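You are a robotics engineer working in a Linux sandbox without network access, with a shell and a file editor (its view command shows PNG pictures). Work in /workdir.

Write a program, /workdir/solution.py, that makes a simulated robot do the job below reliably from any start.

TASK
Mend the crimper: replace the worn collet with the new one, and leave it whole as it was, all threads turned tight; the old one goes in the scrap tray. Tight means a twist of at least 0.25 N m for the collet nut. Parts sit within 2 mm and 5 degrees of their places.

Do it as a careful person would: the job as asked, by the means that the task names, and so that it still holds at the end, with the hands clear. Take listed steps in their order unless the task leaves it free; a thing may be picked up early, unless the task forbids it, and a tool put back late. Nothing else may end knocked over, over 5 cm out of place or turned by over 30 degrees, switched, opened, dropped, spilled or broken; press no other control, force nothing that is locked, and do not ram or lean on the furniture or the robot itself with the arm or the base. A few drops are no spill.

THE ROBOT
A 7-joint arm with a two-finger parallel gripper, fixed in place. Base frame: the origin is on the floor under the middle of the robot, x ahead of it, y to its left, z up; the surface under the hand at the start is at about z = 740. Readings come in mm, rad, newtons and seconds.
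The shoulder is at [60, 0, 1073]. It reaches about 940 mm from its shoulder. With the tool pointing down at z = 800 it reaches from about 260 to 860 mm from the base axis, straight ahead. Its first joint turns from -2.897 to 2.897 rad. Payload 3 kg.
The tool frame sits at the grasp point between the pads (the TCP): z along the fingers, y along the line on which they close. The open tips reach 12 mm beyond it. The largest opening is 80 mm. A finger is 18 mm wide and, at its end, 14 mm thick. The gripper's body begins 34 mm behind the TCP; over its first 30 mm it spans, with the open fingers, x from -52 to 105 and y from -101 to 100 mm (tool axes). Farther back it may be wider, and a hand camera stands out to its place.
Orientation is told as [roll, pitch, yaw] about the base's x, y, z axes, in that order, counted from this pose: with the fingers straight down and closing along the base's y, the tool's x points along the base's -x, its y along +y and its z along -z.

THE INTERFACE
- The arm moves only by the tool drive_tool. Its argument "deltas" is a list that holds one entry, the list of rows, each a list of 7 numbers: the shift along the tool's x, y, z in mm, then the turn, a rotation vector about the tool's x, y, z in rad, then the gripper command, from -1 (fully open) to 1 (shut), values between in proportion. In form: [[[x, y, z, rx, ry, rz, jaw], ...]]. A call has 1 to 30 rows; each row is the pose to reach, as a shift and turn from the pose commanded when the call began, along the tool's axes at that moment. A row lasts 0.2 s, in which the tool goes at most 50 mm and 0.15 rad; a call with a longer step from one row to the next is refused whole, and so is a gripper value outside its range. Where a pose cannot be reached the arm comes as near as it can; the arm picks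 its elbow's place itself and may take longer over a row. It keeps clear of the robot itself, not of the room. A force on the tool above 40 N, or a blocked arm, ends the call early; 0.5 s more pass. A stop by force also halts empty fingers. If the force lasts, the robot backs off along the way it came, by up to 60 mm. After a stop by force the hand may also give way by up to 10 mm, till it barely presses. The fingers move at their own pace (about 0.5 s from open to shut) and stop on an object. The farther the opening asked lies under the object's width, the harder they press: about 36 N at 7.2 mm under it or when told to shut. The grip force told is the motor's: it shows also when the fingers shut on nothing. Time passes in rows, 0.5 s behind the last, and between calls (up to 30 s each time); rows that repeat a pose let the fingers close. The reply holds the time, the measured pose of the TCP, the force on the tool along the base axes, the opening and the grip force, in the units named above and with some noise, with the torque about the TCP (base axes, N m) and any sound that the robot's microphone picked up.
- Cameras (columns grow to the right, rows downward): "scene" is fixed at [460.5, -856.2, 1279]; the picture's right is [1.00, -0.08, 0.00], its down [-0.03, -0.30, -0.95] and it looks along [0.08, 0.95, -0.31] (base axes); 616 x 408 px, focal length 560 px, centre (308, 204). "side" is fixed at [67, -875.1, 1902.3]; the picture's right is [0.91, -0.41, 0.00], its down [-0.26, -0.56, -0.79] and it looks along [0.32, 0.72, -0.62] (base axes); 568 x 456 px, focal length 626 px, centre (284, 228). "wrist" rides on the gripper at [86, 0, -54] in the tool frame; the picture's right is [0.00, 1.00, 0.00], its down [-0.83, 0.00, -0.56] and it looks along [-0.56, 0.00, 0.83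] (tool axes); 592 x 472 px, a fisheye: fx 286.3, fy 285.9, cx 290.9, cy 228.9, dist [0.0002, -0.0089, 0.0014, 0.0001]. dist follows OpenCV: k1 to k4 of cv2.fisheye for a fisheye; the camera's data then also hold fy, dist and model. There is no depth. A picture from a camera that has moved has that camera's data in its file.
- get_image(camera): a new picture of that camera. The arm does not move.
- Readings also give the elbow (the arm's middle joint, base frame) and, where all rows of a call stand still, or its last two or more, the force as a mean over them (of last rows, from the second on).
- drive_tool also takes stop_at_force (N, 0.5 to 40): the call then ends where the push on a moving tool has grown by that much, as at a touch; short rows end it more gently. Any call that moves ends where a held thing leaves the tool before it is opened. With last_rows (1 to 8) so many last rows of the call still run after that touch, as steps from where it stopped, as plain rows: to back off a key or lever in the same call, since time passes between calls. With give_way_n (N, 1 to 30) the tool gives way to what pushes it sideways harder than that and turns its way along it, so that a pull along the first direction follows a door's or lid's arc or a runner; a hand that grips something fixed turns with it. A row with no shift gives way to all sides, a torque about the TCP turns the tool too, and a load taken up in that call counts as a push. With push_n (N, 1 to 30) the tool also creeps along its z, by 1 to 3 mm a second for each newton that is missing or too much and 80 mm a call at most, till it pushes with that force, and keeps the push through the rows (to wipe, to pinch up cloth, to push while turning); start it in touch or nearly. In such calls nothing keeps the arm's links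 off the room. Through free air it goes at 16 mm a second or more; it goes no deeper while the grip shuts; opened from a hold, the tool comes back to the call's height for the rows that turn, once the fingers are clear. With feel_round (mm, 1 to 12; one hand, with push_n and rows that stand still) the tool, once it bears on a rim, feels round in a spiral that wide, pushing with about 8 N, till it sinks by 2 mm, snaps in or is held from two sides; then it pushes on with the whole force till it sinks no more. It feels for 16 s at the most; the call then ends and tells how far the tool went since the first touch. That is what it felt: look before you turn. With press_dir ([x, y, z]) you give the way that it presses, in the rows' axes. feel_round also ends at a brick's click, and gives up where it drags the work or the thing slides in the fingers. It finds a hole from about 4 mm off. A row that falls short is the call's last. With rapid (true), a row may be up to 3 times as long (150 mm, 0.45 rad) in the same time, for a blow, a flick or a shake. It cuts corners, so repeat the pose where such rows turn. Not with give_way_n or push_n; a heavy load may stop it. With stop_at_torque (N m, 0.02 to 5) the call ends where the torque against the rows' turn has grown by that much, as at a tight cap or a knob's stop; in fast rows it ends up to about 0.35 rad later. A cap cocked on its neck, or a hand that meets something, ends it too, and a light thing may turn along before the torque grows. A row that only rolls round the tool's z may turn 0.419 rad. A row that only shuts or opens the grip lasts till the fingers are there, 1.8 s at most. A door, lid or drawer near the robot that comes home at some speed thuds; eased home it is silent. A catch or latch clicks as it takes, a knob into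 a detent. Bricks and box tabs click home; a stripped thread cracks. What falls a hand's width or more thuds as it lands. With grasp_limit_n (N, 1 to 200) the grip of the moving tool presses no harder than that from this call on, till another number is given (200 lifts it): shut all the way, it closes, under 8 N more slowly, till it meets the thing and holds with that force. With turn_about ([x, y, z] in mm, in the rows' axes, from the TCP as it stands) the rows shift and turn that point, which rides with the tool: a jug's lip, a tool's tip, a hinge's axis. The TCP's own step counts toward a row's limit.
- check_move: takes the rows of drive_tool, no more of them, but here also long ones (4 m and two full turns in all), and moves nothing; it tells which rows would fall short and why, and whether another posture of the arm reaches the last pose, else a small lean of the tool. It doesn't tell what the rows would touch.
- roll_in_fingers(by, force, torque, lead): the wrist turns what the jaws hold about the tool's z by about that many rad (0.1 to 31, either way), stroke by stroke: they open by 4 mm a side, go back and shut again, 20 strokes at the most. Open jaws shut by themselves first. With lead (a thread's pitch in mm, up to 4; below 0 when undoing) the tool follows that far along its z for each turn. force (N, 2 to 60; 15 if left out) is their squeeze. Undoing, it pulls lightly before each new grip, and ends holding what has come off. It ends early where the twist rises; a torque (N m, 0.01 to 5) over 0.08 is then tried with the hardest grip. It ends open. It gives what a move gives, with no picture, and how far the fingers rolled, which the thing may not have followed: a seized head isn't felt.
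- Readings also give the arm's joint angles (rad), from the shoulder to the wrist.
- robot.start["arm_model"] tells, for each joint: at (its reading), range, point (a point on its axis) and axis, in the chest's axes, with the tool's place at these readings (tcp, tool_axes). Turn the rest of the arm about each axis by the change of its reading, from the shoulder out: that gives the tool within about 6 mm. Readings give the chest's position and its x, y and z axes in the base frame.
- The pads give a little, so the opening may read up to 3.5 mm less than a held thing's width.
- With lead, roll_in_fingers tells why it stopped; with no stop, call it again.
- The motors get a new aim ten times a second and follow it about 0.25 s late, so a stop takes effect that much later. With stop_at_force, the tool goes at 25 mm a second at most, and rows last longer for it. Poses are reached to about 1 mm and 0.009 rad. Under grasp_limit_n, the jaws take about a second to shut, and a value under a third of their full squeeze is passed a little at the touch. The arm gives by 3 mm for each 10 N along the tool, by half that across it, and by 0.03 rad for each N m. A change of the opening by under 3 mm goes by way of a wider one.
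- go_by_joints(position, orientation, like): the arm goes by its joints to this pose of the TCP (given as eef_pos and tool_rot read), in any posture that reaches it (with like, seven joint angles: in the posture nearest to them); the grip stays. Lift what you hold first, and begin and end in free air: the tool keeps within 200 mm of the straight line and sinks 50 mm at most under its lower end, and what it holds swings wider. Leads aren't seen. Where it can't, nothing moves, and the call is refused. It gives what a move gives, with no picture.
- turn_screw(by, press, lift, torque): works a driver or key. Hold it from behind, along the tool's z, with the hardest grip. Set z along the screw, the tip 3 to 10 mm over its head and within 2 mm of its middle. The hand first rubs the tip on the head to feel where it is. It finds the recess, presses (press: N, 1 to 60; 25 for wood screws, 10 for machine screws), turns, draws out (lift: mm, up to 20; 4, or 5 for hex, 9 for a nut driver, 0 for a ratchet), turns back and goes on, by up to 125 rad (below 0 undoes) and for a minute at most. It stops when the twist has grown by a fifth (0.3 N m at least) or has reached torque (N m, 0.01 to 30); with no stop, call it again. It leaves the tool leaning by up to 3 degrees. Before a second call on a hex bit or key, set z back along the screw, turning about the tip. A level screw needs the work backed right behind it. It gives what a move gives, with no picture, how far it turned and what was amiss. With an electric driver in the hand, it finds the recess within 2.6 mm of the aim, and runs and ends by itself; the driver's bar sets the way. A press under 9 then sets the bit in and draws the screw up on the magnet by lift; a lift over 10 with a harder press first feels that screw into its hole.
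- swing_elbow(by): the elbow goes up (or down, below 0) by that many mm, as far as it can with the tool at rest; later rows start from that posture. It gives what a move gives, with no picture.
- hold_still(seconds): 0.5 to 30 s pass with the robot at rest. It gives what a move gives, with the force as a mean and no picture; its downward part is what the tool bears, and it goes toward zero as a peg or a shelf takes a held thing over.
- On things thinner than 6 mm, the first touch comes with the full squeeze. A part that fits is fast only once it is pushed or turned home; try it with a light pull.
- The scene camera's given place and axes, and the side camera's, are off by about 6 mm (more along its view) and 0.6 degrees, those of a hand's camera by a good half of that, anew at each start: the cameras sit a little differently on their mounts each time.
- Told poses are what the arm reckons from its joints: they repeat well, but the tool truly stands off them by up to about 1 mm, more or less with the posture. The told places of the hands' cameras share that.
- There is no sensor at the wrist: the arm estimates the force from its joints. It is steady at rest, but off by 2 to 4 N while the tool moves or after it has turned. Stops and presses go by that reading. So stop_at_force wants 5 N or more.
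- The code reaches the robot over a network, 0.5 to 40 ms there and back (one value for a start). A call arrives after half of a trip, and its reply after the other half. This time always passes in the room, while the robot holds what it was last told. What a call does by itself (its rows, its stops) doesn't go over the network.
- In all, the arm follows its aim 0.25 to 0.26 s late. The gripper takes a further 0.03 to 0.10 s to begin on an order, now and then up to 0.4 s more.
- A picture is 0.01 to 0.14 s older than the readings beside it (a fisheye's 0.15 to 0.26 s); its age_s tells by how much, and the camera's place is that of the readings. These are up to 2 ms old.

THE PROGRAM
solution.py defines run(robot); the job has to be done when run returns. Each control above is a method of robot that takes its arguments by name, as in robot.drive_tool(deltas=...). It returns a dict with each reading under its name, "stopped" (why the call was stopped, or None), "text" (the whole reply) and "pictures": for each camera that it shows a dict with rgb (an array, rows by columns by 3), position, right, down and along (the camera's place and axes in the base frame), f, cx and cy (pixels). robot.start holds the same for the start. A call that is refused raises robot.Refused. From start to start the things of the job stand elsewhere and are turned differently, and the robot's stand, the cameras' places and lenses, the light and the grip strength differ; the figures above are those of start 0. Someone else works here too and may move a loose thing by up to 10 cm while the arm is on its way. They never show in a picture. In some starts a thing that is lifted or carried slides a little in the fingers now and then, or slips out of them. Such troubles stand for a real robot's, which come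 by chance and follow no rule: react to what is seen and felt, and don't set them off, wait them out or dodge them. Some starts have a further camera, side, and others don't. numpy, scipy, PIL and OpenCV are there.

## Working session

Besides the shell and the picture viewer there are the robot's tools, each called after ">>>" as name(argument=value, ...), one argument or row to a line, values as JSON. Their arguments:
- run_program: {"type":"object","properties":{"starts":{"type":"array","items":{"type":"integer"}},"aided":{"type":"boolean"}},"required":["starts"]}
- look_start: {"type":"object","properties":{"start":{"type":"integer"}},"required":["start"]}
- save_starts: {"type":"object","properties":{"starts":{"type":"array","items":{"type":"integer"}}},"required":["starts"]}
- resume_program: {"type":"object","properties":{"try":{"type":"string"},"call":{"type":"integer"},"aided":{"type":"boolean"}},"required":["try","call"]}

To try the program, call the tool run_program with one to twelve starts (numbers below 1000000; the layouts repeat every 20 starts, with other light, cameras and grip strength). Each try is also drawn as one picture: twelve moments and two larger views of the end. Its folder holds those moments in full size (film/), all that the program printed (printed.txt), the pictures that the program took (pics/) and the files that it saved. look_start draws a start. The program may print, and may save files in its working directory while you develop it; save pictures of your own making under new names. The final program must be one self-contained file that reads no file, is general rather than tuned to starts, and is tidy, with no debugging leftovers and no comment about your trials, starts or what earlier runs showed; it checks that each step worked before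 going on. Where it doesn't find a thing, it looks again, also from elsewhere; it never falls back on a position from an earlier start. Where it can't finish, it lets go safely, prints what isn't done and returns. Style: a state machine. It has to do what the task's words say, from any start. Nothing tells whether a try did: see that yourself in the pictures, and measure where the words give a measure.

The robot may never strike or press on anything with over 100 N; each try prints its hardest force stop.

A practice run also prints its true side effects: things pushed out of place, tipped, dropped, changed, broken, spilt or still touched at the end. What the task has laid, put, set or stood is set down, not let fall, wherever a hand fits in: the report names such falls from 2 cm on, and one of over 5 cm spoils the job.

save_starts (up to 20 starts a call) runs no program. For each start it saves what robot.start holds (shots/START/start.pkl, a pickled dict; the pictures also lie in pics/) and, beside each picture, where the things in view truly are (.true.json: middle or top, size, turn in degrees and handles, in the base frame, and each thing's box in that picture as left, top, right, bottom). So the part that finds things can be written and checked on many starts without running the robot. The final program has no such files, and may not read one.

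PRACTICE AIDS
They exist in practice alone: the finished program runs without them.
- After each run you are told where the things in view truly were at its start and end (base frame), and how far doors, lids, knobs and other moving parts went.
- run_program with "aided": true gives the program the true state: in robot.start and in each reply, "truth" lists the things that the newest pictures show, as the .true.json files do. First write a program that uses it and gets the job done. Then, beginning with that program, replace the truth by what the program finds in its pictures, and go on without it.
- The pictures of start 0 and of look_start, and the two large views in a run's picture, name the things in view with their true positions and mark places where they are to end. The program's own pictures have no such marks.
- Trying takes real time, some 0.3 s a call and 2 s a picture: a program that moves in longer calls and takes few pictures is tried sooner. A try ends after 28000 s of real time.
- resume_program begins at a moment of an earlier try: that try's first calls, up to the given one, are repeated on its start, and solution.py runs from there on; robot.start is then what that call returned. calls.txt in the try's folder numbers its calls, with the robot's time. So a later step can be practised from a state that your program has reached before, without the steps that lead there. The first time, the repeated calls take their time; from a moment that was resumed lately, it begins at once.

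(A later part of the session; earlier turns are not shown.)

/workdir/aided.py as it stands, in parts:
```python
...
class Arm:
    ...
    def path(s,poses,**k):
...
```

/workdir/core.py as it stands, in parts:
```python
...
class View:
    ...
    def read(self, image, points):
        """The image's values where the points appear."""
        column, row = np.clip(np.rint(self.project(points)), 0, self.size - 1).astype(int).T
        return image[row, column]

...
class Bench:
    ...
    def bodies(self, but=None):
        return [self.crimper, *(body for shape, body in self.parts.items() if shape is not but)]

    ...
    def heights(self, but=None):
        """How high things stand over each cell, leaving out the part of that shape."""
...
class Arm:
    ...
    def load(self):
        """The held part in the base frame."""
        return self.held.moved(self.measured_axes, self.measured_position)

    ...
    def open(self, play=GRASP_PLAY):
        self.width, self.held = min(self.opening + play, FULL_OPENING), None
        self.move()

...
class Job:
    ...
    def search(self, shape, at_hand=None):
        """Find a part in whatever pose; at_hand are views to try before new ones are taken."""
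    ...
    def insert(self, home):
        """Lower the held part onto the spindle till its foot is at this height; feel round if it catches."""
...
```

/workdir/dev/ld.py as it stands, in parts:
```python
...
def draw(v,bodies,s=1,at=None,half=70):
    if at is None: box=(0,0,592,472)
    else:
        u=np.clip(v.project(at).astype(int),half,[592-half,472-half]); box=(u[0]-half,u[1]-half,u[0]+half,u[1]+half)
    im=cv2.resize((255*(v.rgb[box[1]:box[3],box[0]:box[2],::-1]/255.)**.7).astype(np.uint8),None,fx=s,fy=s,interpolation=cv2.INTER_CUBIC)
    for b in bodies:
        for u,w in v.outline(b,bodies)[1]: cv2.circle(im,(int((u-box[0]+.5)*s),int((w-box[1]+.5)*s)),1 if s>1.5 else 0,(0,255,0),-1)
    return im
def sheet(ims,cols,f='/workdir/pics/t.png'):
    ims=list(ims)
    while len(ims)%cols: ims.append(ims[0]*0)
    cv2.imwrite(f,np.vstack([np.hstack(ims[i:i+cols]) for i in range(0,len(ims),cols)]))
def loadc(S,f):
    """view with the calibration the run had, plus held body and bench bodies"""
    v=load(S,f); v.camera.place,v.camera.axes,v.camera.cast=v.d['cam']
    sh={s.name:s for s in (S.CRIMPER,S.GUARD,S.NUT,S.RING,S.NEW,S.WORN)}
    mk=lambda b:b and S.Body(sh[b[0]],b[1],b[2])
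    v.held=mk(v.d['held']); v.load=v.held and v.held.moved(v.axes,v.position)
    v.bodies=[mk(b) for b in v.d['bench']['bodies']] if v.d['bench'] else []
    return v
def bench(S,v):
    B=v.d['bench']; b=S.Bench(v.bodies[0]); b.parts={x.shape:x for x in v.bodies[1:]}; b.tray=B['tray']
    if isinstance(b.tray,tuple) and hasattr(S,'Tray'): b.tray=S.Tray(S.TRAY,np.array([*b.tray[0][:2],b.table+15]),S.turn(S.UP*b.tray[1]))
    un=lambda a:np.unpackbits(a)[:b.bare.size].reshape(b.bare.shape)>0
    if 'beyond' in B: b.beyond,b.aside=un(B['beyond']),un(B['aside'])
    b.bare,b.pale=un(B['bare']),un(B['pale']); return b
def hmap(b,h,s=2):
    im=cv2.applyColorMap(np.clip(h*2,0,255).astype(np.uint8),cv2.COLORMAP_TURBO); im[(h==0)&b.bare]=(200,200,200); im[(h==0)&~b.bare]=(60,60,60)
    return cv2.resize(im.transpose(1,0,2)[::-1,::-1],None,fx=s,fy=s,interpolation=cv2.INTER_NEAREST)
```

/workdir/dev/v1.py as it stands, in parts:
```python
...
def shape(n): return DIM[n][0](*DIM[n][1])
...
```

```bash
cd /workdir && cat dev/slips.py; echo ----; cat probe.py; echo ----; cat dev/ld.py; echo ----; cat res.py res.json; ls runs | sed 's/_.*//' | uniq -c | tail -30
```

```text
import glob,re,collections,sys
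takes=collections.Counter(); slips=collections.Counter(); slid=collections.defaultdict(list)
for run in sorted(glob.glob('runs/0[2-9]*')):
    if int(run[5:8])<int(sys.argv[1]): continue
    try: L=open(run+'/log.txt').read().split('\n')
    except: continue
    part=None
    for i,l in enumerate(L):
        m=re.search(r'locate (.*?) \[',l)
        if m: part=m[1]
        if l.startswith('    take'):
            takes[part]+=1; z0=float(re.search(r'\[(.*?)\]',l)[1].split()[2]); it=i
        m=re.search(r'hold \[(.*?)\]',l)
        if m and part and 'z0' in dir():
            dz=float(m[1].split()[2])-z0
            if abs(dz)>.7: slid[part].append(round(dz,1))
        if 'slipped out' in l and not L[i-1].startswith('DROP'):
            slips[part]+=1; print(run[5:],part,'|',l[9:32],'|',' / '.join(re.sub(r'stopped in |; the commanded.*?one| +(?= )','',x.strip())[:95] for x in L[it+1:i]))
print(takes); print(slips); print(dict(slid))
----
import sys; sys.path.insert(0,'/workdir')
import glob, numpy as np, core as S, harness as H
def run(robot):
    job,spy=H.restore(robot,glob.glob('/workdir/runs/059_start1/x_041_*.pkl')[0]); arm=job.arm
    print(arm.position,arm.yaw,arm.tilt,arm.opening,arm.reading['joint angles']); arm.width=0.
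    def first():
        job.take(job.bench.parts[S.RING]); job.draw_off(); arm.rise(884-arm.position[2]); arm.move(arm.position+[40,-5,0],0,0)
    todo=[first]
    job.steps={S.State.LIFT_RING:lambda:todo.pop()() if todo else job.stand_up(S.RING)}
    job.run()
----
import sys,pickle,glob,json; sys.path.insert(0,'/workdir')
import numpy as np, cv2
np.set_printoptions(precision=2,suppress=True,linewidth=200)
def load(S,f,cam=None):
    d=pickle.load(open(f[:-4]+'.pkl','rb')); rgb=cv2.imread(f[:-4]+'.png')[:,:,::-1]; r=d['last']
    P=np.array(r['eef_pos'],float); R=S.Rotation.from_euler('xyz',r['tool_rot']).as_matrix()@S.TOOL_DOWN
    cam=cam or S.Camera(d['pic'],P,R); v=S.View(cam,rgb,P,R,r['opening']); v.rgb=rgb; v.truth={t['name']:t for t in d['truth'] or []}; v.f=f; v.d=d
    return v
def start(S,s):
    r=pickle.load(open(f'/workdir/shots/{s}/start.pkl','rb')); p=r['pictures']['wrist']
    P=np.array(r['eef_pos'],float); R=S.Rotation.from_euler('xyz',r['tool_rot']).as_matrix()@S.TOOL_DOWN
    v=S.View(S.Camera(p,P,R),p['rgb'],P,R,80); v.rgb=p['rgb']; v.truth={t['name']:t for f in glob.glob(f'/workdir/shots/{s}/pics/*.true.json') for t in json.load(open(f))['things']}
    return v
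def draw(v,bodies,s=1,at=None,half=70):
    if at is None: box=(0,0,592,472)
    else:
        u=np.clip(v.project(at).astype(int),half,[592-half,472-half]); box=(u[0]-half,u[1]-half,u[0]+half,u[1]+half)
    im=cv2.resize((255*(v.rgb[box[1]:box[3],box[0]:box[2],::-1]/255.)**.7).astype(np.uint8),None,fx=s,fy=s,interpolation=cv2.INTER_CUBIC)
    for b in bodies:
        for u,w in v.outline(b,bodies)[1]: cv2.circle(im,(int((u-box[0]+.5)*s),int((w-box[1]+.5)*s)),1 if s>1.5 else 0,(0,255,0),-1)
    return im
def sheet(ims,cols,f='/workdir/pics/t.png'):
    ims=list(ims)
    while len(ims)%cols: ims.append(ims[0]*0)
    cv2.imwrite(f,np.vstack([np.hstack(ims[i:i+cols]) for i in range(0,len(ims),cols)]))
def loadc(S,f):
    """view with the calibration the run had, plus held body and bench bodies"""
    v=load(S,f); v.camera.place,v.camera.axes,v.camera.cast=v.d['cam']
    sh={s.name:s for s in (S.CRIMPER,S.GUARD,S.NUT,S.RING,S.NEW,S.WORN)}
    mk=lambda b:b and S.Body(sh[b[0]],b[1],b[2])
    v.held=mk(v.d['held']); v.load=v.held and v.held.moved(v.axes,v.position)
    v.bodies=[mk(b) for b in v.d['bench']['bodies']] if v.d['bench'] else []
    return v
def bench(S,v):
    B=v.d['bench']; b=S.Bench(v.bodies[0]); b.parts={x.shape:x for x in v.bodies[1:]}; b.tray=B['tray']
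    if isinstance(b.tray,tuple) and hasattr(S,'Tray'): b.tray=S.Tray(S.TRAY,np.array([*b.tray[0][:2],b.table+15]),S.turn(S.UP*b.tray[1]))
    un=lambda a:np.unpackbits(a)[:b.bare.size].reshape(b.bare.shape)>0
    if 'beyond' in B: b.beyond,b.aside=un(B['beyond']),un(B['aside'])
    b.bare,b.pale=un(B['bare']),un(B['pale']); return b
def hmap(b,h,s=2):
    im=cv2.applyColorMap(np.clip(h*2,0,255).astype(np.uint8),cv2.COLORMAP_TURBO); im[(h==0)&b.bare]=(200,200,200); im[(h==0)&~b.bare]=(60,60,60)
    return cv2.resize(im.transpose(1,0,2)[::-1,::-1],None,fx=s,fy=s,interpolation=cv2.INTER_NEAREST)
----
"""dev only: goes on from a saved moment (res.json: pkl, first state, parts to forget, placed)"""
import sys; sys.path.insert(0,'/workdir')
import json, core as S, harness as H
def run(robot):
    c=json.load(open('/workdir/res.json')); job,spy=H.restore(robot,c['pkl'])
    ks=list(job.steps); job.steps={k:job.steps[k] for k in ks[ks.index(S.State[c['first']]):ks.index(S.State[c.get('last','CHECK')])+1]}
    for n in c.get('forget',[]): job.bench.parts.pop(getattr(S,n),None)
    job.placed={getattr(S,n) for n in c.get('placed',[])}
    if c.get('empty'): job.arm.held=None
    H.logged(job.run); sys.stdout.flush()
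{"pkl":"/workdir/runs/040_start14/x_036_confirm.pkl","first":"FIT_COLLET","last":"FIT_COLLET"}
      1 039
      8 040
      1 041
      1 042
      1 043
      6 044
      1 045
      1 046
      1 047
      8 048
      7 049
      1 050
      8 051
     12 052
     12 053
      1 054
      1 055
      1 056
     10 057
      1 058
     10 059
      1 060
      1 061
      1 062
      1 063
      1 064
      1 065
      1 066
      1 067
     12 068
```

View /workdir/runs/068_start42/film.png

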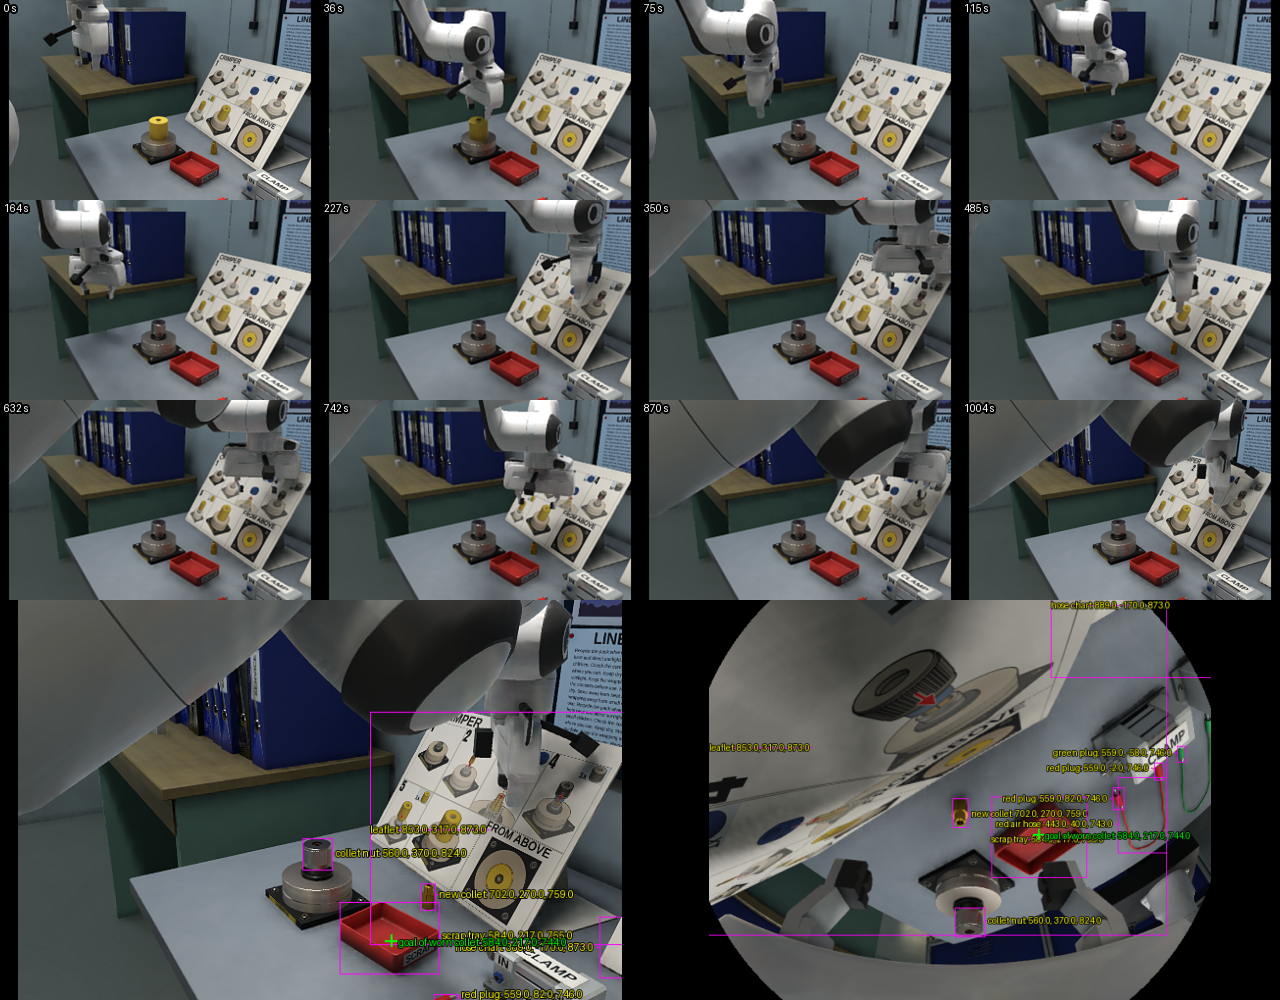

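```bash
cd /workdir && python dev/slips.py 20 | cut -c1-260; python - <<'E'
import json,glob
for s in (1,42,7,19):
    for f in glob.glob(f'/workdir/shots/{s}/pics/*scene.true.json')[:1]:
        print(s,[(t['name'],t.get('centre') or t.get('top'),t.get('size')) for t in json.load(open(f))['things']][:20])
E
```

```text
023_start2 new collet | fit the new collet): th | ! row 21: the held thing left the tool; the commanded pose is now the measured on [590.5, 348.5
023_start3 collet nut | take off the collet nut | ! thud row 14: the held thing left the tool; the commanded pose is now the measured on [476.8, 
025_start11 thrust ring | take off the thrust rin | ! thud row 7: the held thing left the tool [380.9, 360.7, 867.4] o 0.0 t 191.7
025_start15 worn collet | put the worn collet in  | ! row 3: the held thing left the tool [630.1, 221.9, 855.7] o 0.0 t 214.8
025_start16 thrust ring | take off the thrust rin | ! row 7: the held thing left the tool [566.5, 145.9, 867.3] o 0.0 t 182.7
025_start16 thrust ring | take off the thrust rin | #26 hold [-11.53 -0.03 4.68] 1.288 0.94 err [ 0.51 -0.07 -4.42] true tilt 33 / #27 hold [-11.87 -0.02 4.67] 1.288 0.81 err [-0.03 0.42 -4.1 ] true tilt 30 / ! row 8: the held thing left the tool [501.2, 199.6
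025_start18 worn collet | put the worn collet in  | ! row 8: the held thing left the tool [680.0, 375.4, 856.8] o 0.0 t 211.2
025_start2 collet nut | take off the collet nut | ! row 9: the held thing left the tool [512.7, 318.8, 874.0] o 0.0 t 157.1
025_start8 finger guard | take off the finger gua | ! pop row 11: the held thing left the tool; the commanded pose is now the measured on [509.0, 1
025_start8 new collet | fit the new collet): th | ! row 7: the held thing left the tool [509.5, 170.6, 856.0] o 0.0 t 269.7
026_start15 finger guard | free the hand): the fin | ! pop row 11: the held thing left the tool; the commanded pose is now the measured on [609.8, 1 / Setback (take off the finger guard): the arm was row 11: the held thing left the tool
026_start15 collet nut | screw the collet nut on | ! row 6: the held thing left the tool [610.3, 171.0, 873.5] o 0.0 t 359.4
026_start16 thrust ring | fit the thrust ring): t | 
026_start18 thrust ring | fit the thrust ring): t | ! row 4: the held thing left the tool [491.6, 95.6, 866.2] o 0.0 t 273.0
029_start12 thrust ring | take off the thrust rin | 
029_start12 new collet | fit the new collet): th | ! row 10: the held thing left the tool; the commanded pose is now the measured on [643.8, 188.9
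029_start12 new collet | fit the new collet): th | 
029_start6 new collet | fit the new collet): th | 
033_start4 collet nut | take off the collet nut | #21 hold [3.29 0.24 0.94] 2.759 0.79 err [-1.19 -0.12 1.68] true tilt 103 / ! row 3: the held thing left the tool [415.5, 36.4, 791.2] o 0.0 t 223.4
040_start14 new collet | fit the new collet): th | ! row 3: the held thing left the tool [459.2, 91.7, 817.7] o 0.0 t 451.2
040_start14 new collet | fit the new collet): th | ! row 3: the held thing left the tool [470.4, 93.9, 818.2] o 1.0 t 517.5
040_start7 thrust ring | fit the thrust ring): t | ! thud row 7: the held thing left the tool [462.0, 368.7, 879.4] o 0.0 t 364.7
041_start8 worn collet | put the worn collet in  | ! row 3: the held thing left the tool [561.5, 252.3, 822.5] o 0.0 t 331.1
044_start10 new collet | fit the new collet): th | ! thud [565.1, 61.7, 867.4] o 7.8 t 692.8 / ! row 4: the held thing left the tool [562.1, 119.9, 866.6] o 0.0 t 693.9
044_start4 thrust ring | take off the thrust rin | 
044_start7 thrust ring | fit the thrust ring): t | ! row 5: the held thing left the tool [338.2, 455.9, 879.8] o 0.0 t 448.2
044_start7 thrust ring | fit the thrust ring): t | ! row 5: the held thing left the tool [338.8, 488.1, 880.2] o 0.0 t 484.1
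044_start7 thrust ring | fit the thrust ring): t | ! row 5: the held thing left the tool [338.4, 457.6, 880.3] o 0.0 t 518.4
048_start0 thrust ring | take off the thrust rin | #18 hold [-0.27 -0.03 7.79] 0.000 0.83 err [0.07 0.14 0.31] true tilt 0
048_start11 finger guard | take off the finger gua | ! pop [510.3, 220.0, 886.4] o 58.2 t 57.7 / ! thud row 6: the held thing left the tool [507.4, 72.9, 908.6] o 0.0 t 61.7
048_start2 thrust ring | fit the thrust ring): t | ! thud row 5: the held thing left the tool [561.4, 368.7, 878.9] o 0.0 t 575.2
049_start14 thrust ring | take off the thrust rin | ! thud [381.7, 320.6, 879.7] o 29.3 t 209.2 / ! row 3: the held thing left the tool [381.6, 319.3, 822.8] o 0.0 t 210.4
049_start18 thrust ring | take off the thrust rin | ! row 5: the held thing left the tool [610.0, 219.4, 857.2] o 0.0 t 194.0
049_start19 thrust ring | take off the thrust rin | ! thud, thud row 5: the held thing left the tool [381.1, 170.6, 878.9] o 0.0 t 197.6
049_start8 thrust ring | take off the thrust rin | ! thud [380.8, 170.0, 879.3] o 0.0 t 196.4
049_start8 new collet | fit the new collet): th | 
049_start8 new collet | fit the new collet): th | 
049_start8 new collet | fit the new collet): th | #54 hold [ 4.7 -0.02 15.87] 2.368 0.72 err [ 0.57 0.68 -1.05] true tilt 91
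051_start0 finger guard | take off the finger gua | ! pop [609.8, 319.7, 885.4] o 58.1 t 55.5 / ! thud row 6: the held thing left the tool [489.9, 440.2, 907.7] o 0.0 t 59.4
051_start0 thrust ring | fit the thrust ring): t | ! row 5: the held thing left the tool [448.0, 280.9, 877.6] o 0.0 t 339.1
051_start18 worn collet | put the worn collet in  | ! row 6: the held thing left the tool [677.4, 375.3, 868.9] o 0.0 t 223.6
051_start19 collet nut | take off the collet nut | ! row 3: the held thing left the tool [397.2, 56.9, 824.9] o 0.0 t 168.3
051_start2 finger guard | take off the finger gua | ! pop [559.9, 369.5, 886.4] o 58.1 t 56.8 / ! thud row 6: the held thing left the tool [452.4, 234.6, 908.7] o 0.0 t 60.4
051_start2 finger guard | take off the finger gua | ! row 14: the held thing left the tool; the commanded pose is now the measured on [453.0, 240.1
051_start8 worn collet | put the worn collet in  | 
051_start8 thrust ring | fit the thrust ring): t | ! row 5: the held thing left the tool [399.0, 275.6, 877.0] o 0.0 t 520.5
057_start0 collet nut | take off the collet nut | ! row 3: the held thing left the tool [488.1, 317.9, 832.6] o 0.0 t 227.6
057_start12 thrust ring | fit the thrust ring): t | ! row 5: the held thing left the tool [732.6, 176.4, 877.4] o 0.0 t 511.4
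057_start15 collet nut | screw the collet nut on | DROP collet nut [609.8 170.1 885.9] / ! thud, thud [610.4, 170.1, 916.6] o 0.0 t 511.6
057_start6 thrust ring | take off the thrust rin | ! row 3: the held thing left the tool [542.7, 294.0, 878.6] o 0.0 t 246.0
057_start6 collet nut | screw the collet nut on | ! row 5: the held thing left the tool [402.7, 200.7, 884.6] o 0.0 t 442.1
057_start6 collet nut | screw the collet nut on | ! row 5: the held thing left the tool [410.3, 198.8, 884.8] o 0.0 t 598.5
057_start8 collet nut | take off the collet nut | ! thud [404.8, 284.0, 900.9] o 0.0 t 224.8
057_start9 thrust ring | fit the thrust ring): t | ! thud, thud [610.7, 368.8, 878.7] o 43.2 t 319.5 / DROP thrust ring [610.7 368.8 878.7] / ! thud [610.7, 369.1, 909.1] o 0.0 t 322.2
068_start11 collet nut | take off the collet nut | ! row 2: the held thing left the tool [510.6, 219.7, 885.7] o 0.0 t 177.9
068_start14 new collet | fit the new collet): th | ! row 14: the held thing left the tool; the commanded pose is now the measured on [511.3, 320.1
068_start14 new collet | fit the new collet): th | ! thud row 4: the held thing left the tool [662.3, 263.8, 858.0] o 0.0 t 526.7
068_start19 finger guard | take off the finger gua | ! thud row 9: the held thing left the tool [465.7, 29.9, 857.2] o 0.0 t 152.6
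068_start42 finger guard | take off the finger gua | ! pop [560.5, 370.6, 886.0] o 58.2 t 56.8 / ! thud row 10: the held thing left the tool; the commanded pose is now the measured on [502.2, 
068_start7 finger guard | take off the finger gua | ! pop row 11: the held thing left the tool; the commanded pose is now the measured on [461.0, 3
Counter({'thrust ring': 232, 'collet nut': 219, 'finger guard': 207, 'new collet': 171, 'worn collet': 115})
Counter({'thrust ring': 22, 'new collet': 13, 'collet nut': 11, 'finger guard': 9, 'worn collet': 5})
{'worn collet': [-1.7, 1.4, 1.4, 6.3, 6.3, 6.3, -1.1, 2.3], 'new collet': [2.3, 0.7, 2.0, 2.2, 2.2, -0.9, 2.2, 2.5, 1.5, 1.4, -0.8, -0.8, 4.5, -0.9, -1.4, 1.1, 1.1, 3.9, 1.3, 9.5, 9.5], 'thrust ring': [2.8, 2.8, 1.0, 1.0, 1.6, 1.6, 2.8, 2.7, 6.6, 0.7, 1.7, 1.7
1 [('new collet', [549.0, 162.0, 759.0], [20.0, 20.0, 38.0]), ('collet nut', [510.0, 270.0, 824.0], [43.0, 43.0, 33.0]), ('finger guard', [510.0, 270.0, 819.0], [59.0, 59.0, 58.0]), ('worn collet', [510.0, 270.0, 820.0], [20.0, 20.0, 38.0]), ('scrap', [580.0, 425.0, 744.0], [84.0, 104.0])]
7 [('new collet', [503.0, 168.0, 759.0], [20.0, 20.0, 38.0]), ('collet nut', [460.0, 370.0, 824.0], [43.0, 43.0, 33.0]), ('finger guard', [460.0, 370.0, 819.0], [59.0, 59.0, 58.0]), ('worn collet', [460.0, 370.0, 820.0], [20.0, 20.0, 38.0]), ('scrap', [530.0, 525.0, 744.0], [84.0, 104.0]), ('scrap tray', [530.0, 525.0, 755.0], [90.0, 110.0, 30.0]), ('leaflet', [710.0, 314.0, 873.0], [420.0, 193.0, 265.0]), ('red plug', [459.0, 82.0, 746.0], [13.0, 13.0, 46.0])]
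19 [('new collet', [458.0, 277.0, 759.0], [20.0, 20.0, 38.0]), ('finger guard', [510.0, 170.0, 819.0], [59.0, 59.0, 58.0]), ('worn collet', [510.0, 170.0, 820.0], [20.0, 20.0, 38.0]), ('scrap', [580.0, 325.0, 744.0], [84.0, 104.0]), ('red plug', [509.0, -118.0, 746.0], [13.0, 13.0, 46.0])]
```

```bash
cd /workdir && cat > dev/landed.py <<'E'
"""where fallen parts ended up, from the aided logs"""
import glob,re,sys,numpy as np
num=lambda s:np.array([float(x) for x in s.replace(',',' ').split()])
rows=[]
for run in sorted(glob.glob('runs/0[2-9]*')):
    if not int(sys.argv[1])<=int(run[5:8])<=int(sys.argv[2]): continue
    try: L=open(run+'/log.txt').read().split('\n')
    except: continue
    c=[l for l in L if 'calibrated' in l]
    if not c: continue
    sp=num(re.search(r'\[(.*?)\]',c[0])[1])
    for i,l in enumerate(L):
        m=re.search(r'\): the (.*?) slipped out',l)
        if not m: continue
        part=m[1]; forced=L[i-1].startswith('DROP') or L[i-2].startswith('DROP')
        at=None
        for x in L[max(i-3,0):i][::-1]:
            k=re.search(r'\[([-\d., ]+)\]( o|$)',x)
            if k and (x.startswith('    !') or x.startswith('DROP')): at=num(k[1]); break
        if at is None: continue
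        end='?'
        for x in L[i+1:]:
            k=re.search(r'(search|locate) '+part+r' \[(.*?)\].*tilt (\d+)',x)
            if k: p=num(k[2]); end='%4.0f mm  to %s tilt %s'%(np.linalg.norm((p-at)[:2]),np.round(p-sp).astype(int),k[3]); break
            if 'tray holds True' in x and part=='worn collet': end='tray'; break
            if x.startswith('Not done'): end='LOST'; break
        d=at-sp
        rows.append((part,np.linalg.norm(d[:2]),'%-12s %s d %3.0f at %-16s -> %s  %s'%(part,'F' if forced else 'n',np.linalg.norm(d[:2]),np.round(d).astype(int),end,run[5:])))
for r in sorted(rows): print(r[2])
E
python dev/landed.py 25 99 | grep -v "^thrust\|^worn" | cut -c1-120
```

```text
collet nut   n d   0 at [  0   0 146]    ->    1 mm  to [ 0  0 90] tilt 0  068_start11
collet nut   F d   1 at [  1   0 145]    ->  108 mm  to [ 90 -61  16] tilt 180  057_start1
collet nut   F d   1 at [  1   0 177]    -> LOST  057_start15
collet nut   n d   1 at [  0   1 134]    ->  130 mm  to [ -20 -127   16] tilt 180  026_start15
collet nut   F d  12 at [ -8  -9 134]    ->   12 mm  to [ 0  0 89] tilt 0  029_start4
collet nut   F d  30 at [ 15 -26 146]    ->   83 mm  to [ 63 -94  17] tilt 0  040_start7
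collet nut   F d  32 at [-21 -25 145]    ->   83 mm  to [-72 -90  16] tilt 0  048_start6
collet nut   F d  33 at [ 20 -26 146]    ->  106 mm  to [113 -78  22] tilt 90  040_start1
collet nut   F d  48 at [ 25 -42 145]    ->   48 mm  to [ 0  0 90] tilt 0  068_start48
collet nut   F d  54 at [-50  19 146]    ->   54 mm  to [ 0  0 89] tilt 0  057_start2
collet nut   F d  61 at [-41 -45 146]    ->   61 mm  to [ 0  0 89] tilt 0  057_start6
collet nut   F d  62 at [ 31 -54 146]    ->  122 mm  to [ 102 -154   21] tilt 90  040_start8
collet nut   F d  64 at [-45  46 145]    ->   95 mm  to [-112  113   16] tilt 0  057_start15
collet nut   n d  70 at [-47 -51 134]    ->   63 mm  to [-105  -75   21] tilt 90  025_start2
collet nut   F d  70 at [ 35 -60 145]    ->  274 mm  to [ 148 -309   16] tilt 0  068_start13
collet nut   F d  74 at [-73 -12 134]    ->   35 mm  to [-108  -11   21] tilt 90  029_start6
collet nut   F d  79 at [-46 -65 146]    ->   54 mm  to [ -56 -118   22] tilt 90  068_start16
collet nut   F d  81 at [-49 -64 146]    ->  409 mm  to [ 242 -352   21] tilt 90  040_start3
collet nut   F d  81 at [ 63 -51 145]    ->  128 mm  to [ 164 -130   16] tilt 0  057_start1
collet nut   F d  81 at [-12 -80 146]    ->  119 mm  to [ -98 -162   16] tilt 180  040_start17
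collet nut   F d  81 at [-53 -62 145]    ->  106 mm  to [-111 -150   16] tilt 0  057_start9
collet nut   F d  85 at [-85   0 146]    ->   69 mm  to [-32  45  20] tilt 90  033_start14
collet nut   F d  94 at [ 46 -82 146]    ->   95 mm  to [142 -82  21] tilt 90  057_start8
collet nut   F d 101 at [-101    0  145] ->   21 mm  to [-122   -1   16] tilt 180  057_start0
collet nut   F d 101 at [-62 -80 145]    ->   57 mm  to [-19 -42  66] tilt 0  048_start2
collet nut   F d 101 at [-64 -78 145]    ->   76 mm  to [ -32 -148   16] tilt 180  048_start13
collet nut   F d 108 at [ 72 -80 146]    ->  177 mm  to [ 112 -253   22] tilt 90  057_start12
collet nut   F d 108 at [-101   38  146] ->   19 mm  to [-83  32  16] tilt 180  057_start2
collet nut   F d 111 at [-102   44   97] ->  124 mm  to [-135  -76   16] tilt 0  057_start6
collet nut   F d 116 at [-73 -90 146]    ->   69 mm  to [-106 -150   16] tilt 0  068_start11
collet nut   F d 121 at [-76 -94 146]    ->  113 mm  to [-148 -182   16] tilt 0  057_start3
collet nut   n d 122 at [-122   -2   93] ->   13 mm  to [-130  -12   16] tilt 180  057_start0
collet nut   F d 128 at [ -77 -102  146] ->   57 mm  to [ -35 -141   16] tilt 180  033_start4
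collet nut   F d 132 at [  -6 -132  146] -> LOST  048_start15
collet nut   F d 137 at [ -15 -136  145] ->   23 mm  to [ -10 -114   16] tilt 0  033_start6
collet nut   F d 142 at [-135   45  146] ->    5 mm  to [-134   40   16] tilt 0  040_start2
collet nut   F d 143 at [ -90 -112  146] ->   75 mm  to [-160 -138   22] tilt 90  048_start11
collet nut   F d 144 at [-136   47   93] ->   45 mm  to [-113    8   22] tilt 90  057_start0
collet nut   n d 155 at [-105  114  161] -> LOST  057_start8
collet nut   F d 157 at [ -79 -135  134] ->  256 mm  to [ 106 -312   24] tilt 0  029_start10
collet nut   n d 157 at [-100 -121  145] ->  103 mm  to [-85 -19  16] tilt 180  057_start6
collet nut   F d 157 at [ -81 -135  146] ->   31 mm  to [ -65 -108   16] tilt 0  033_start10
collet nut   n d 160 at [-113 -113   85] ->    6 mm  to [-109 -117   16] tilt 0  051_start19
collet nut   n d 161 at [-107 -120  145] ->   52 mm  to [-140  -80   22] tilt 90  057_start6
collet nut   n d 163 at [ -94 -133   53] ->   49 mm  to [ -95 -182   16] tilt 0  033_start4
collet nut   F d 170 at [ 108 -132  146] ->   31 mm  to [  89 -108   17] tilt 0  040_start5
collet nut   F d 190 at [ 103 -159  147] ->  155 mm  to [ 164 -302   22] tilt 90  057_start12
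finger guard n d   0 at [  0   0 147]    ->    1 mm  to [ 1  1 79] tilt 0  068_start7
finger guard n d   0 at [  0   0 145]    ->    0 mm  to [ 0  1 80] tilt 0  026_start15
finger guard n d   1 at [ -1   0 142]    ->    1 mm  to [ 0  0 80] tilt 0  025_start8
finger guard F d   1 at [  1   0 168]    ->  182 mm  to [-181    5   29] tilt 90  033_start13
finger guard F d  57 at [  0 -57 169]    ->   36 mm  to [ -2 -93  29] tilt 90  068_start14
finger guard F d  66 at [ -7 -66 169]    ->   93 mm  to [ -11 -158   29] tilt 180  068_start13
finger guard F d  67 at [  0 -67 169]    ->  341 mm  to [ -27 -408   40] tilt 166  068_start17
finger guard F d  79 at [ -8 -79 169]    ->   73 mm  to [ -17 -152   29] tilt 180  068_start19
finger guard F d  80 at [ -5 -80 168]    ->   66 mm  to [ -14 -145   29] tilt 180  068_start16
finger guard F d  81 at [-18 -79 168]    ->  165 mm  to [ -65 -238   29] tilt 90  068_start7
finger guard F d  83 at [-44 -70 168]    ->   62 mm  to [ -80 -121   29] tilt 180  068_start48
finger guard F d  86 at [-86   0 168]    ->  112 mm  to [-198   14   28] tilt 180  033_start14
finger guard F d  88 at [ -1 -88 168]    ->   88 mm  to [ 1  0 79] tilt 0  057_start3
finger guard n d  91 at [-58 -70 169]    -> LOST  068_start42
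finger guard F d 100 at [ 57 -83 168]    ->   36 mm  to [  76 -113   29] tilt 0  068_start10
finger guard F d 115 at [-115    0  169] ->   41 mm  to [-146   27   29] tilt 90  033_start9
finger guard F d 116 at [-116   -1  156] ->   47 mm  to [-162    8   29] tilt 180  029_start9
finger guard F d 117 at [-115  -24  168] ->    8 mm  to [-123  -28   29] tilt 180  033_start6
finger guard F d 137 at [ -87 -105  169] ->  186 mm  to [-185 -263   29] tilt 0  048_start2
finger guard F d 144 at [-144    0  169] ->  374 mm  to [ 199 -148   27] tilt 90  033_start17
finger guard F d 144 at [-144   -1  157] ->   10 mm  to [-135   -2   29] tilt 0  029_start12
finger guard F d 147 at [   1 -147  169] ->   36 mm  to [   0 -110   29] tilt 0  040_start17
finger guard n d 147 at [ -45 -140  118] -> LOST  068_start19
finger guard n d 147 at [  -3 -147  168] ->  242 mm  to [-148 -340   29] tilt 90  048_start11
finger guard F d 148 at [ -22 -147  169] ->   50 mm  to [-15 -97  29] tilt 0  048_start15
finger guard F d 151 at [ -34 -147  169] ->   27 mm  to [ -29 -120   29] tilt 90  040_start7
finger guard n d 168 at [-107 -130  116] ->   26 mm  to [-119 -107   29] tilt 0  051_start2
finger guard n d 170 at [-120  120  168] ->  128 mm  to [-98  -6  29] tilt 90  051_start0
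finger guard n d 173 at [-108 -135  169] ->   40 mm  to [ -99 -174   29] tilt 90  051_start2
new collet   F d   0 at [  0   0 128]    ->  188 mm  to [-168  -86   10] tilt 90  040_start1
new collet   F d   1 at [  0  -1 128]    ->  181 mm  to [165  72   9] tilt 90  040_start14
new collet   F d   1 at [  0   0 129]    ->  140 mm  to [140  10  10] tilt 90  057_start15
new collet   n d   1 at [  0   1 116]    ->  184 mm  to [   1 -184   10] tilt 90  025_start8
new collet   F d   1 at [  1   0 130]    ->  249 mm  to [  52 -244   10] tilt 90  033_start7
new collet   F d   1 at [  1   0 127]    ->   90 mm  to [-16 -88  19] tilt 0  033_start4
new collet   n d   1 at [  1   0 128]    ->  166 mm  to [156 -60   9] tilt 90  068_start14
new collet   F d   1 at [  1   0 131]    ->   39 mm  to [  7 -38  69] tilt 0  040_start5
new collet   F d   2 at [  2  -1 129]    ->  191 mm  to [ 129 -143   10] tilt 90  033_start9
new collet   F d   9 at [  9  -1 129]    ->  196 mm  to [ 172 -109   18] tilt 0  040_start2
new collet   F d  30 at [ 10 -28 128]    ->  112 mm  to [  96 -101   10] tilt 90  044_start1
new collet   F d  31 at [-24 -20 127]    ->   85 mm  to [-109  -26   10] tilt 90  057_start0
new collet   F d  31 at [-24 -20 128]    ->   84 mm  to [-86 -77  19] tilt 0  048_start0
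new collet   F d  33 at [  1 -32 130]    ->  121 mm  to [  -5 -153   10] tilt 90  033_start10
new collet   F d  35 at [-17  30 129]    ->  106 mm  to [-50 131  10] tilt 90  044_start17
new collet   F d  38 at [  8 -37 128]    ->   47 mm  to [ 18 -82  18] tilt 0  044_start7
new collet   F d  45 at [ -6 -44 128]    -> LOST  068_start4
new collet   F d  47 at [  7 -46 129]    ->   74 mm  to [  13 -120   19] tilt 0  048_start5
new collet   F d  58 at [-29  50 128]    ->   50 mm  to [-55  92  18] tilt 0  068_start17
new collet   F d  65 at [ 14 -63 128]    ->   68 mm  to [  48 -121   18] tilt 0  044_start7
new collet   F d  65 at [  0 -65 128]    ->   93 mm  to [   5 -157   18] tilt 0  044_start10
new collet   F d  65 at [ 58  29 129]    ->   46 mm  to [104  34  10] tilt 90  068_start14
new collet   F d  71 at [-64  31 128]    ->   92 mm  to [-147   72   18] tilt 0  057_start6
new collet   F d  72 at [ -1 -72 131]    ->   29 mm  to [  -9 -100   10] tilt 90  068_start48
new collet   n d  87 at [ 34 -80 117]    ->   97 mm  to [  96 -155   10] tilt 90  029_start12
new collet   n d  99 at [  3 -99 128]    ->   58 mm  to [   5 -157   18] tilt 0  044_start10
new collet   F d 105 at [   1 -105  128] ->   41 mm  to [   2 -146   18] tilt 0  068_start10
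new collet   F d 145 at [-108  -97   80] -> LOST  029_start6
new collet   n d 162 at [152 -57 118]    ->   49 mm  to [126 -16  10] tilt 90  068_start14
new collet   F d 198 at [-181   81   99] ->   29 mm  to [-202  100   10] tilt 90  029_start12
new collet   n d 230 at [ -40 -226   78] ->   48 mm  to [ -73 -191   10] tilt 90  040_start14
new collet   n d 234 at [ -51 -229   78] ->    2 mm  to [ -52 -227   10] tilt 90  040_start14
```

```bash
cd /workdir && grep -n "DROP new" -A22 runs/068_start48/log.txt | cut -c1-200; ls runs/068_start48/x_*.png | sed -n 34,50p; cat > /tmp/a.py <<'E'
import sys; sys.path.insert(0,'/workdir/dev')
from ld import *
import core as S
fs=sorted(glob.glob('runs/068_start48/x_*.png'))
vs=[loadc(S,f) for f in fs if int(f.split('x_')[1][:3]) in (57,62,72)]
for v in vs:
    print(v.f,v.position,v.d['last']['tool_rot'],v.opening,v.d['last']['joint angles'])
b=bench(S,vs[0]); print([(x.shape.name,x.centre,x.axis) for x in b.bodies()])
h=hmap(b,b.heights(S.NEW),4); h=h[600-236:600+236,600-296:600+296]
sheet([draw(v,v.bodies) for v in vs]+[h],2)
E
python /tmp/a.py
```

```text
53:DROP new collet [509.2  98.  870.3]
54-Setback (fit the new collet): the new collet slipped out of the fingers
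55-  #38 candidates [('0.61', [501.0, 70.0, 750.0]), ('0.61', [501.0, 70.0, 750.0]), ('0.61', [501.0, 70.0, 750.0])]
56-  #41 inspect [500.81  69.63 749.92] [-0.45  0.89 -0.01] True
57-  #41 search new collet [500.96  69.78 749.62] [-0.46  0.89  0.  ] err [-0.04 -0.22 -0.38] true tilt 90
58-  #41 locate new collet [500.96  69.78 749.62] lean 1.57 0.63 err [-0.04 -0.22 -0.38] true tilt 90
59-  #42 locate new collet [501.21  70.17 749.62] lean 1.57 0.77 err [ 0.21  0.17 -0.38] true tilt 90
60-    !  stopped in row 12: the force on the tool passed its limit at 40 N (the readings are from a [500.9, 69.7, 763.8] o 37.5 t 453.4
61-    TOUCH empty [500.9  69.7 763.8] 753.6455618694752
62-Setback (fit the new collet): the fingers met something on their way down
63-  #43 locate finger guard [422.    29.7  768.79] lean 0.00 0.87 err [ 0.   -0.3  -0.21] true tilt 0
64-  #44 locate collet nut [587.37  33.76 756.29] lean 0.00 0.84 err [-0.63 -0.24  0.29] true tilt 0
65-  #45 locate thrust ring [380.48 219.76 745.79] lean 0.00 0.86 err [-0.52 -0.24 -0.21] true tilt 0
66-  #46 locate new collet [500.93  69.99 749.62] lean 1.57 0.75 err [-0.07 -0.01 -0.38] true tilt 90
67-  #47 locate new collet [500.83  69.94 749.62] lean 1.57 0.75 err [-0.17 -0.06 -0.38] true tilt 90
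68-    TOUCH empty [501.02  69.57 764.5 ] 754.0800277509634
69-Setback (fit the new collet): the fingers met something on their way down
70-  #48 locate finger guard [422.55  29.1  768.79] lean 0.00 0.88 err [-0.45  0.1  -0.21] true tilt 0
71-  #49 locate collet nut [587.57  33.65 756.29] lean 0.00 0.82 err [-0.43 -0.35  0.29] true tilt 0
72-  #50 locate thrust ring [380.17 219.85 745.79] lean 0.00 0.88 err [-0.83 -0.15 -0.21] true tilt 0
73-  #51 locate new collet [500.84  70.25 749.62] lean 1.57 0.76 err [-0.16  0.25 -0.38] true tilt 90
74-  #52 locate new collet [500.82  70.23 749.62] lean 1.57 0.78 err [-0.18  0.23 -0.38] true tilt 90
75-    TOUCH empty [501.57  68.7  767.9 ] 755.499016787968
runs/068_start48/x_034_set_down.png
runs/068_start48/x_035_tray_holds_scrap.png
runs/068_start48/x_036_confirm.png
runs/068_start48/x_037_lookouts.png
runs/068_start48/x_038_lookouts.png
runs/068_start48/x_039_inspect.png
runs/068_start48/x_040_inspect.png
runs/068_start48/x_041_confirm.png
runs/068_start48/x_042_confirm.png
runs/068_start48/x_043_confirm.png
runs/068_start48/x_044_confirm.png
runs/068_start48/x_045_confirm.png
runs/068_start48/x_046_confirm.png
runs/068_start48/x_047_confirm.png
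runs/068_start48/x_048_confirm.png
runs/068_start48/x_049_confirm.png
runs/068_start48/x_050_confirm.png
runs/068_start48/x_057_confirm.png [501.4  68.2 813.3] [0.0, 0.3, -1.101] 37.5 [-0.796, 0.424, 0.817, 2.491, -0.08, 0.494, 1.171]
runs/068_start48/x_062_confirm.png [502.6  66.8 824.5] [-0.004, -0.506, 2.037] 37.5 [-1.365, 1.084, 1.244, 2.368, -0.815, 0.885, -1.518]
runs/068_start48/x_072_confirm.png [500.8  69.8 810.5] [0.0, -0.004, 2.042] 37.5 [-1.079, 0.646, 1.086, 2.473, -1.091, 0.642, -1.136]
[('crimper', array([510.03, 169.83, 777.04]), array([0., 0., 1.])), ('finger guard', array([422.37,  28.88, 768.79]), array([0., 0., 1.])), ('collet nut', array([587.37,  33.62, 756.29]), array([-0.,  0.,  1.])), ('thrust ring', array([380.47, 219.75, 745.79]), array([-0.,  0.,  1.])), ('worn collet', array([577.38, 325.55, 762.55]), array([-0.01,  0.  ,  1.  ])), ('new collet', array([500.83,  69.75, 749.62]), array([-0.45,  0.89,  0.  ]))]
```

View /workdir/pics/t.png

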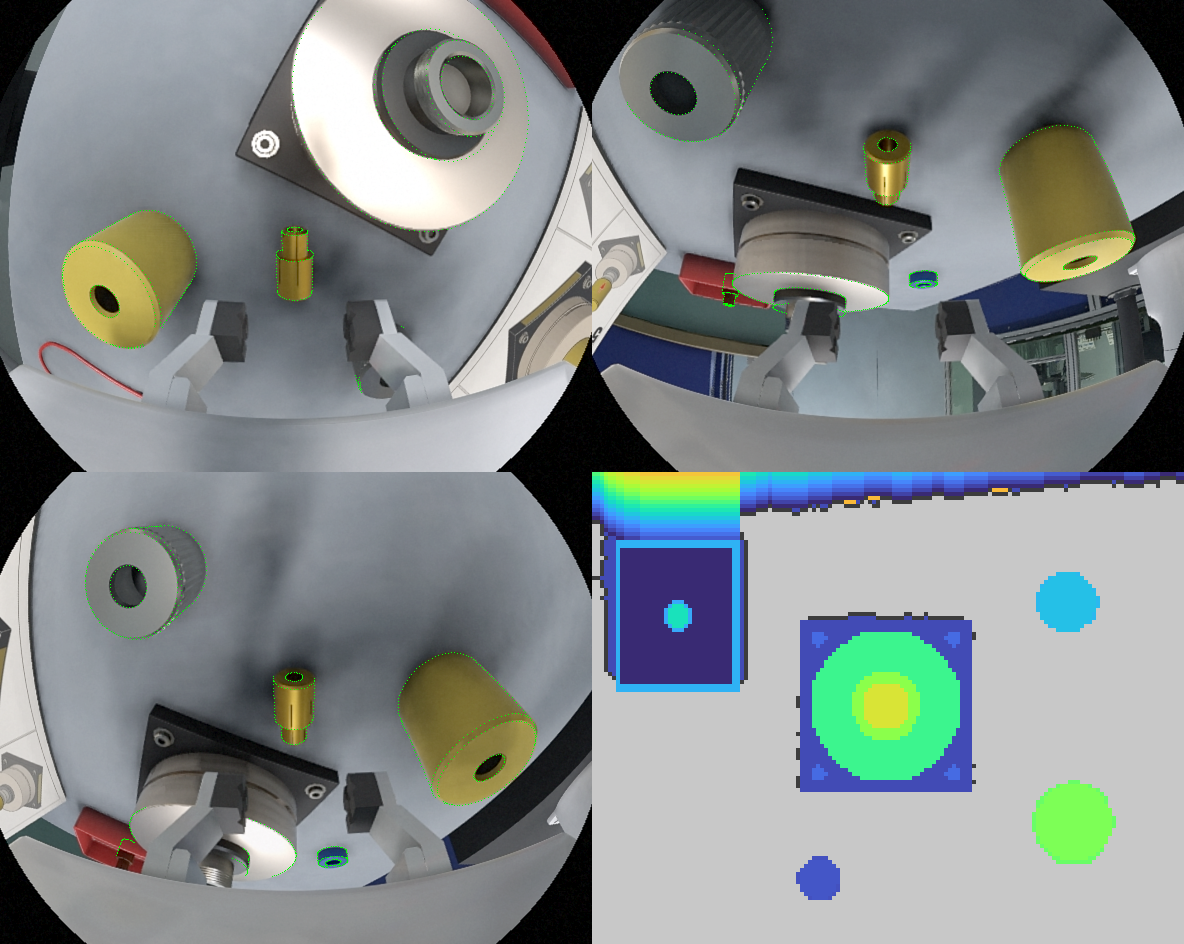

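```bash
cd /workdir && grep -n "DROP new" -A12 runs/068_start4/log.txt | cut -c1-200; cat > /tmp/a.py <<'E'
import sys; sys.path.insert(0,'/workdir/dev')
from ld import *
import core as S
fs=sorted(glob.glob('runs/068_start4/x_*.png'))
vs=[loadc(S,f) for f in fs if int(f.split('x_')[1][:3]) in (215,216,217)]
for v in vs:
    print(v.f,v.position,v.d['last']['tool_rot'],v.opening,v.d['last']['joint angles'])
b=bench(S,vs[-1]); print([(x.shape.name,x.centre,x.axis) for x in b.bodies()])
h=hmap(b,b.heights(S.NEW),4); h=h[600-236:600+236,600-296:600+296]
sheet([draw(v,v.bodies) for v in vs]+[h],2)
E
python /tmp/a.py
```

```text
34:DROP new collet [503.2 125.1 866.3]
35-Setback (fit the new collet): the new collet slipped out of the fingers
36-  #25 candidates [('0.40', [547.0, 63.0, 747.0]), ('0.38', [548.0, 61.0, 748.0]), ('0.38', [545.0, 64.0, 747.0])]
37-  #28 NOT CONFIRMED new collet [549.07  61.26 749.1 ] lean 1.56 err [ 0.07 -0.74 -0.9 ] true tilt 90
38-  #28 inspect [546.64  63.18 747.09] [0.78 0.63 0.01] False
39-  #30 candidates [('0.40', [546.0, 64.0, 748.0]), ('0.40', [546.0, 64.0, 748.0]), ('0.39', [550.0, 61.0, 746.0])]
40-  #32 inspect [553.89  24.94 806.52] [ 0.15 -0.99 -0.08] False
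41-  #34 inspect [565.78  44.76 806.81] [ 0.85  0.53 -0.04] False
42-  #36 candidates [('0.65', [549.0, 62.0, 748.0]), ('0.65', [549.0, 62.0, 748.0]), ('0.38', [541.0, 54.0, 757.0])]
43-  #38 candidates [('0.23', [529.0, 149.0, 833.0]), ('0.16', [529.0, 146.0, 832.0]), ('0.13', [541.0, 58.0, 748.0])]
44-  #40 candidates [('0.42', [549.0, 60.0, 747.0]), ('0.36', [548.0, 62.0, 748.0]), ('0.33', [548.0, 64.0, 749.0])]
45-  #42 candidates [('0.67', [549.0, 63.0, 748.0]), ('0.67', [549.0, 63.0, 748.0]), ('0.67', [549.0, 63.0, 748.0])]
46-  #44 candidates [('0.31', [522.0, 103.0, 797.0]), ('0.29', [523.0, 103.0, 797.0]), ('0.28', [520.0, 104.0, 798.0])]
runs/068_start4/x_215_inspect.png [548.8  61.2 816.5] [0.0, -0.002, 0.786] 79.7 [0.363, 0.337, -0.213, 2.414, 0.182, 0.403, -0.791]
runs/068_start4/x_216_inspect.png [549.1  61.4 816.9] [0.0, 0.0, -2.88] 79.7 [-0.182, 0.342, 0.276, 2.41, -0.232, 0.41, -3.112]
runs/068_start4/x_217_confirm.png [546.1  64.3 809.7] [-0.004, 0.099, 2.342] 51.5 [0.187, 0.337, -0.059, 2.456, -0.204, 0.295, -2.016]
[('crimper', array([509.34, 169.47, 775.85]), array([0., 0., 1.])), ('finger guard', array([581.85,  22.69, 767.6 ]), array([0., 0., 1.])), ('collet nut', array([489.19, -18.98, 755.1 ]), array([-0.,  0.,  1.])), ('thrust ring', array([421.58,  44.31, 744.6 ]), array([-0.,  0.,  1.])), ('worn collet', array([578.91, 325.68, 761.23]), array([-0.01,  0.01,  1.  ])), ('new collet', array([548.98,  61.19, 748.7 ]), array([0.71, 0.7 , 0.01]))]
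```

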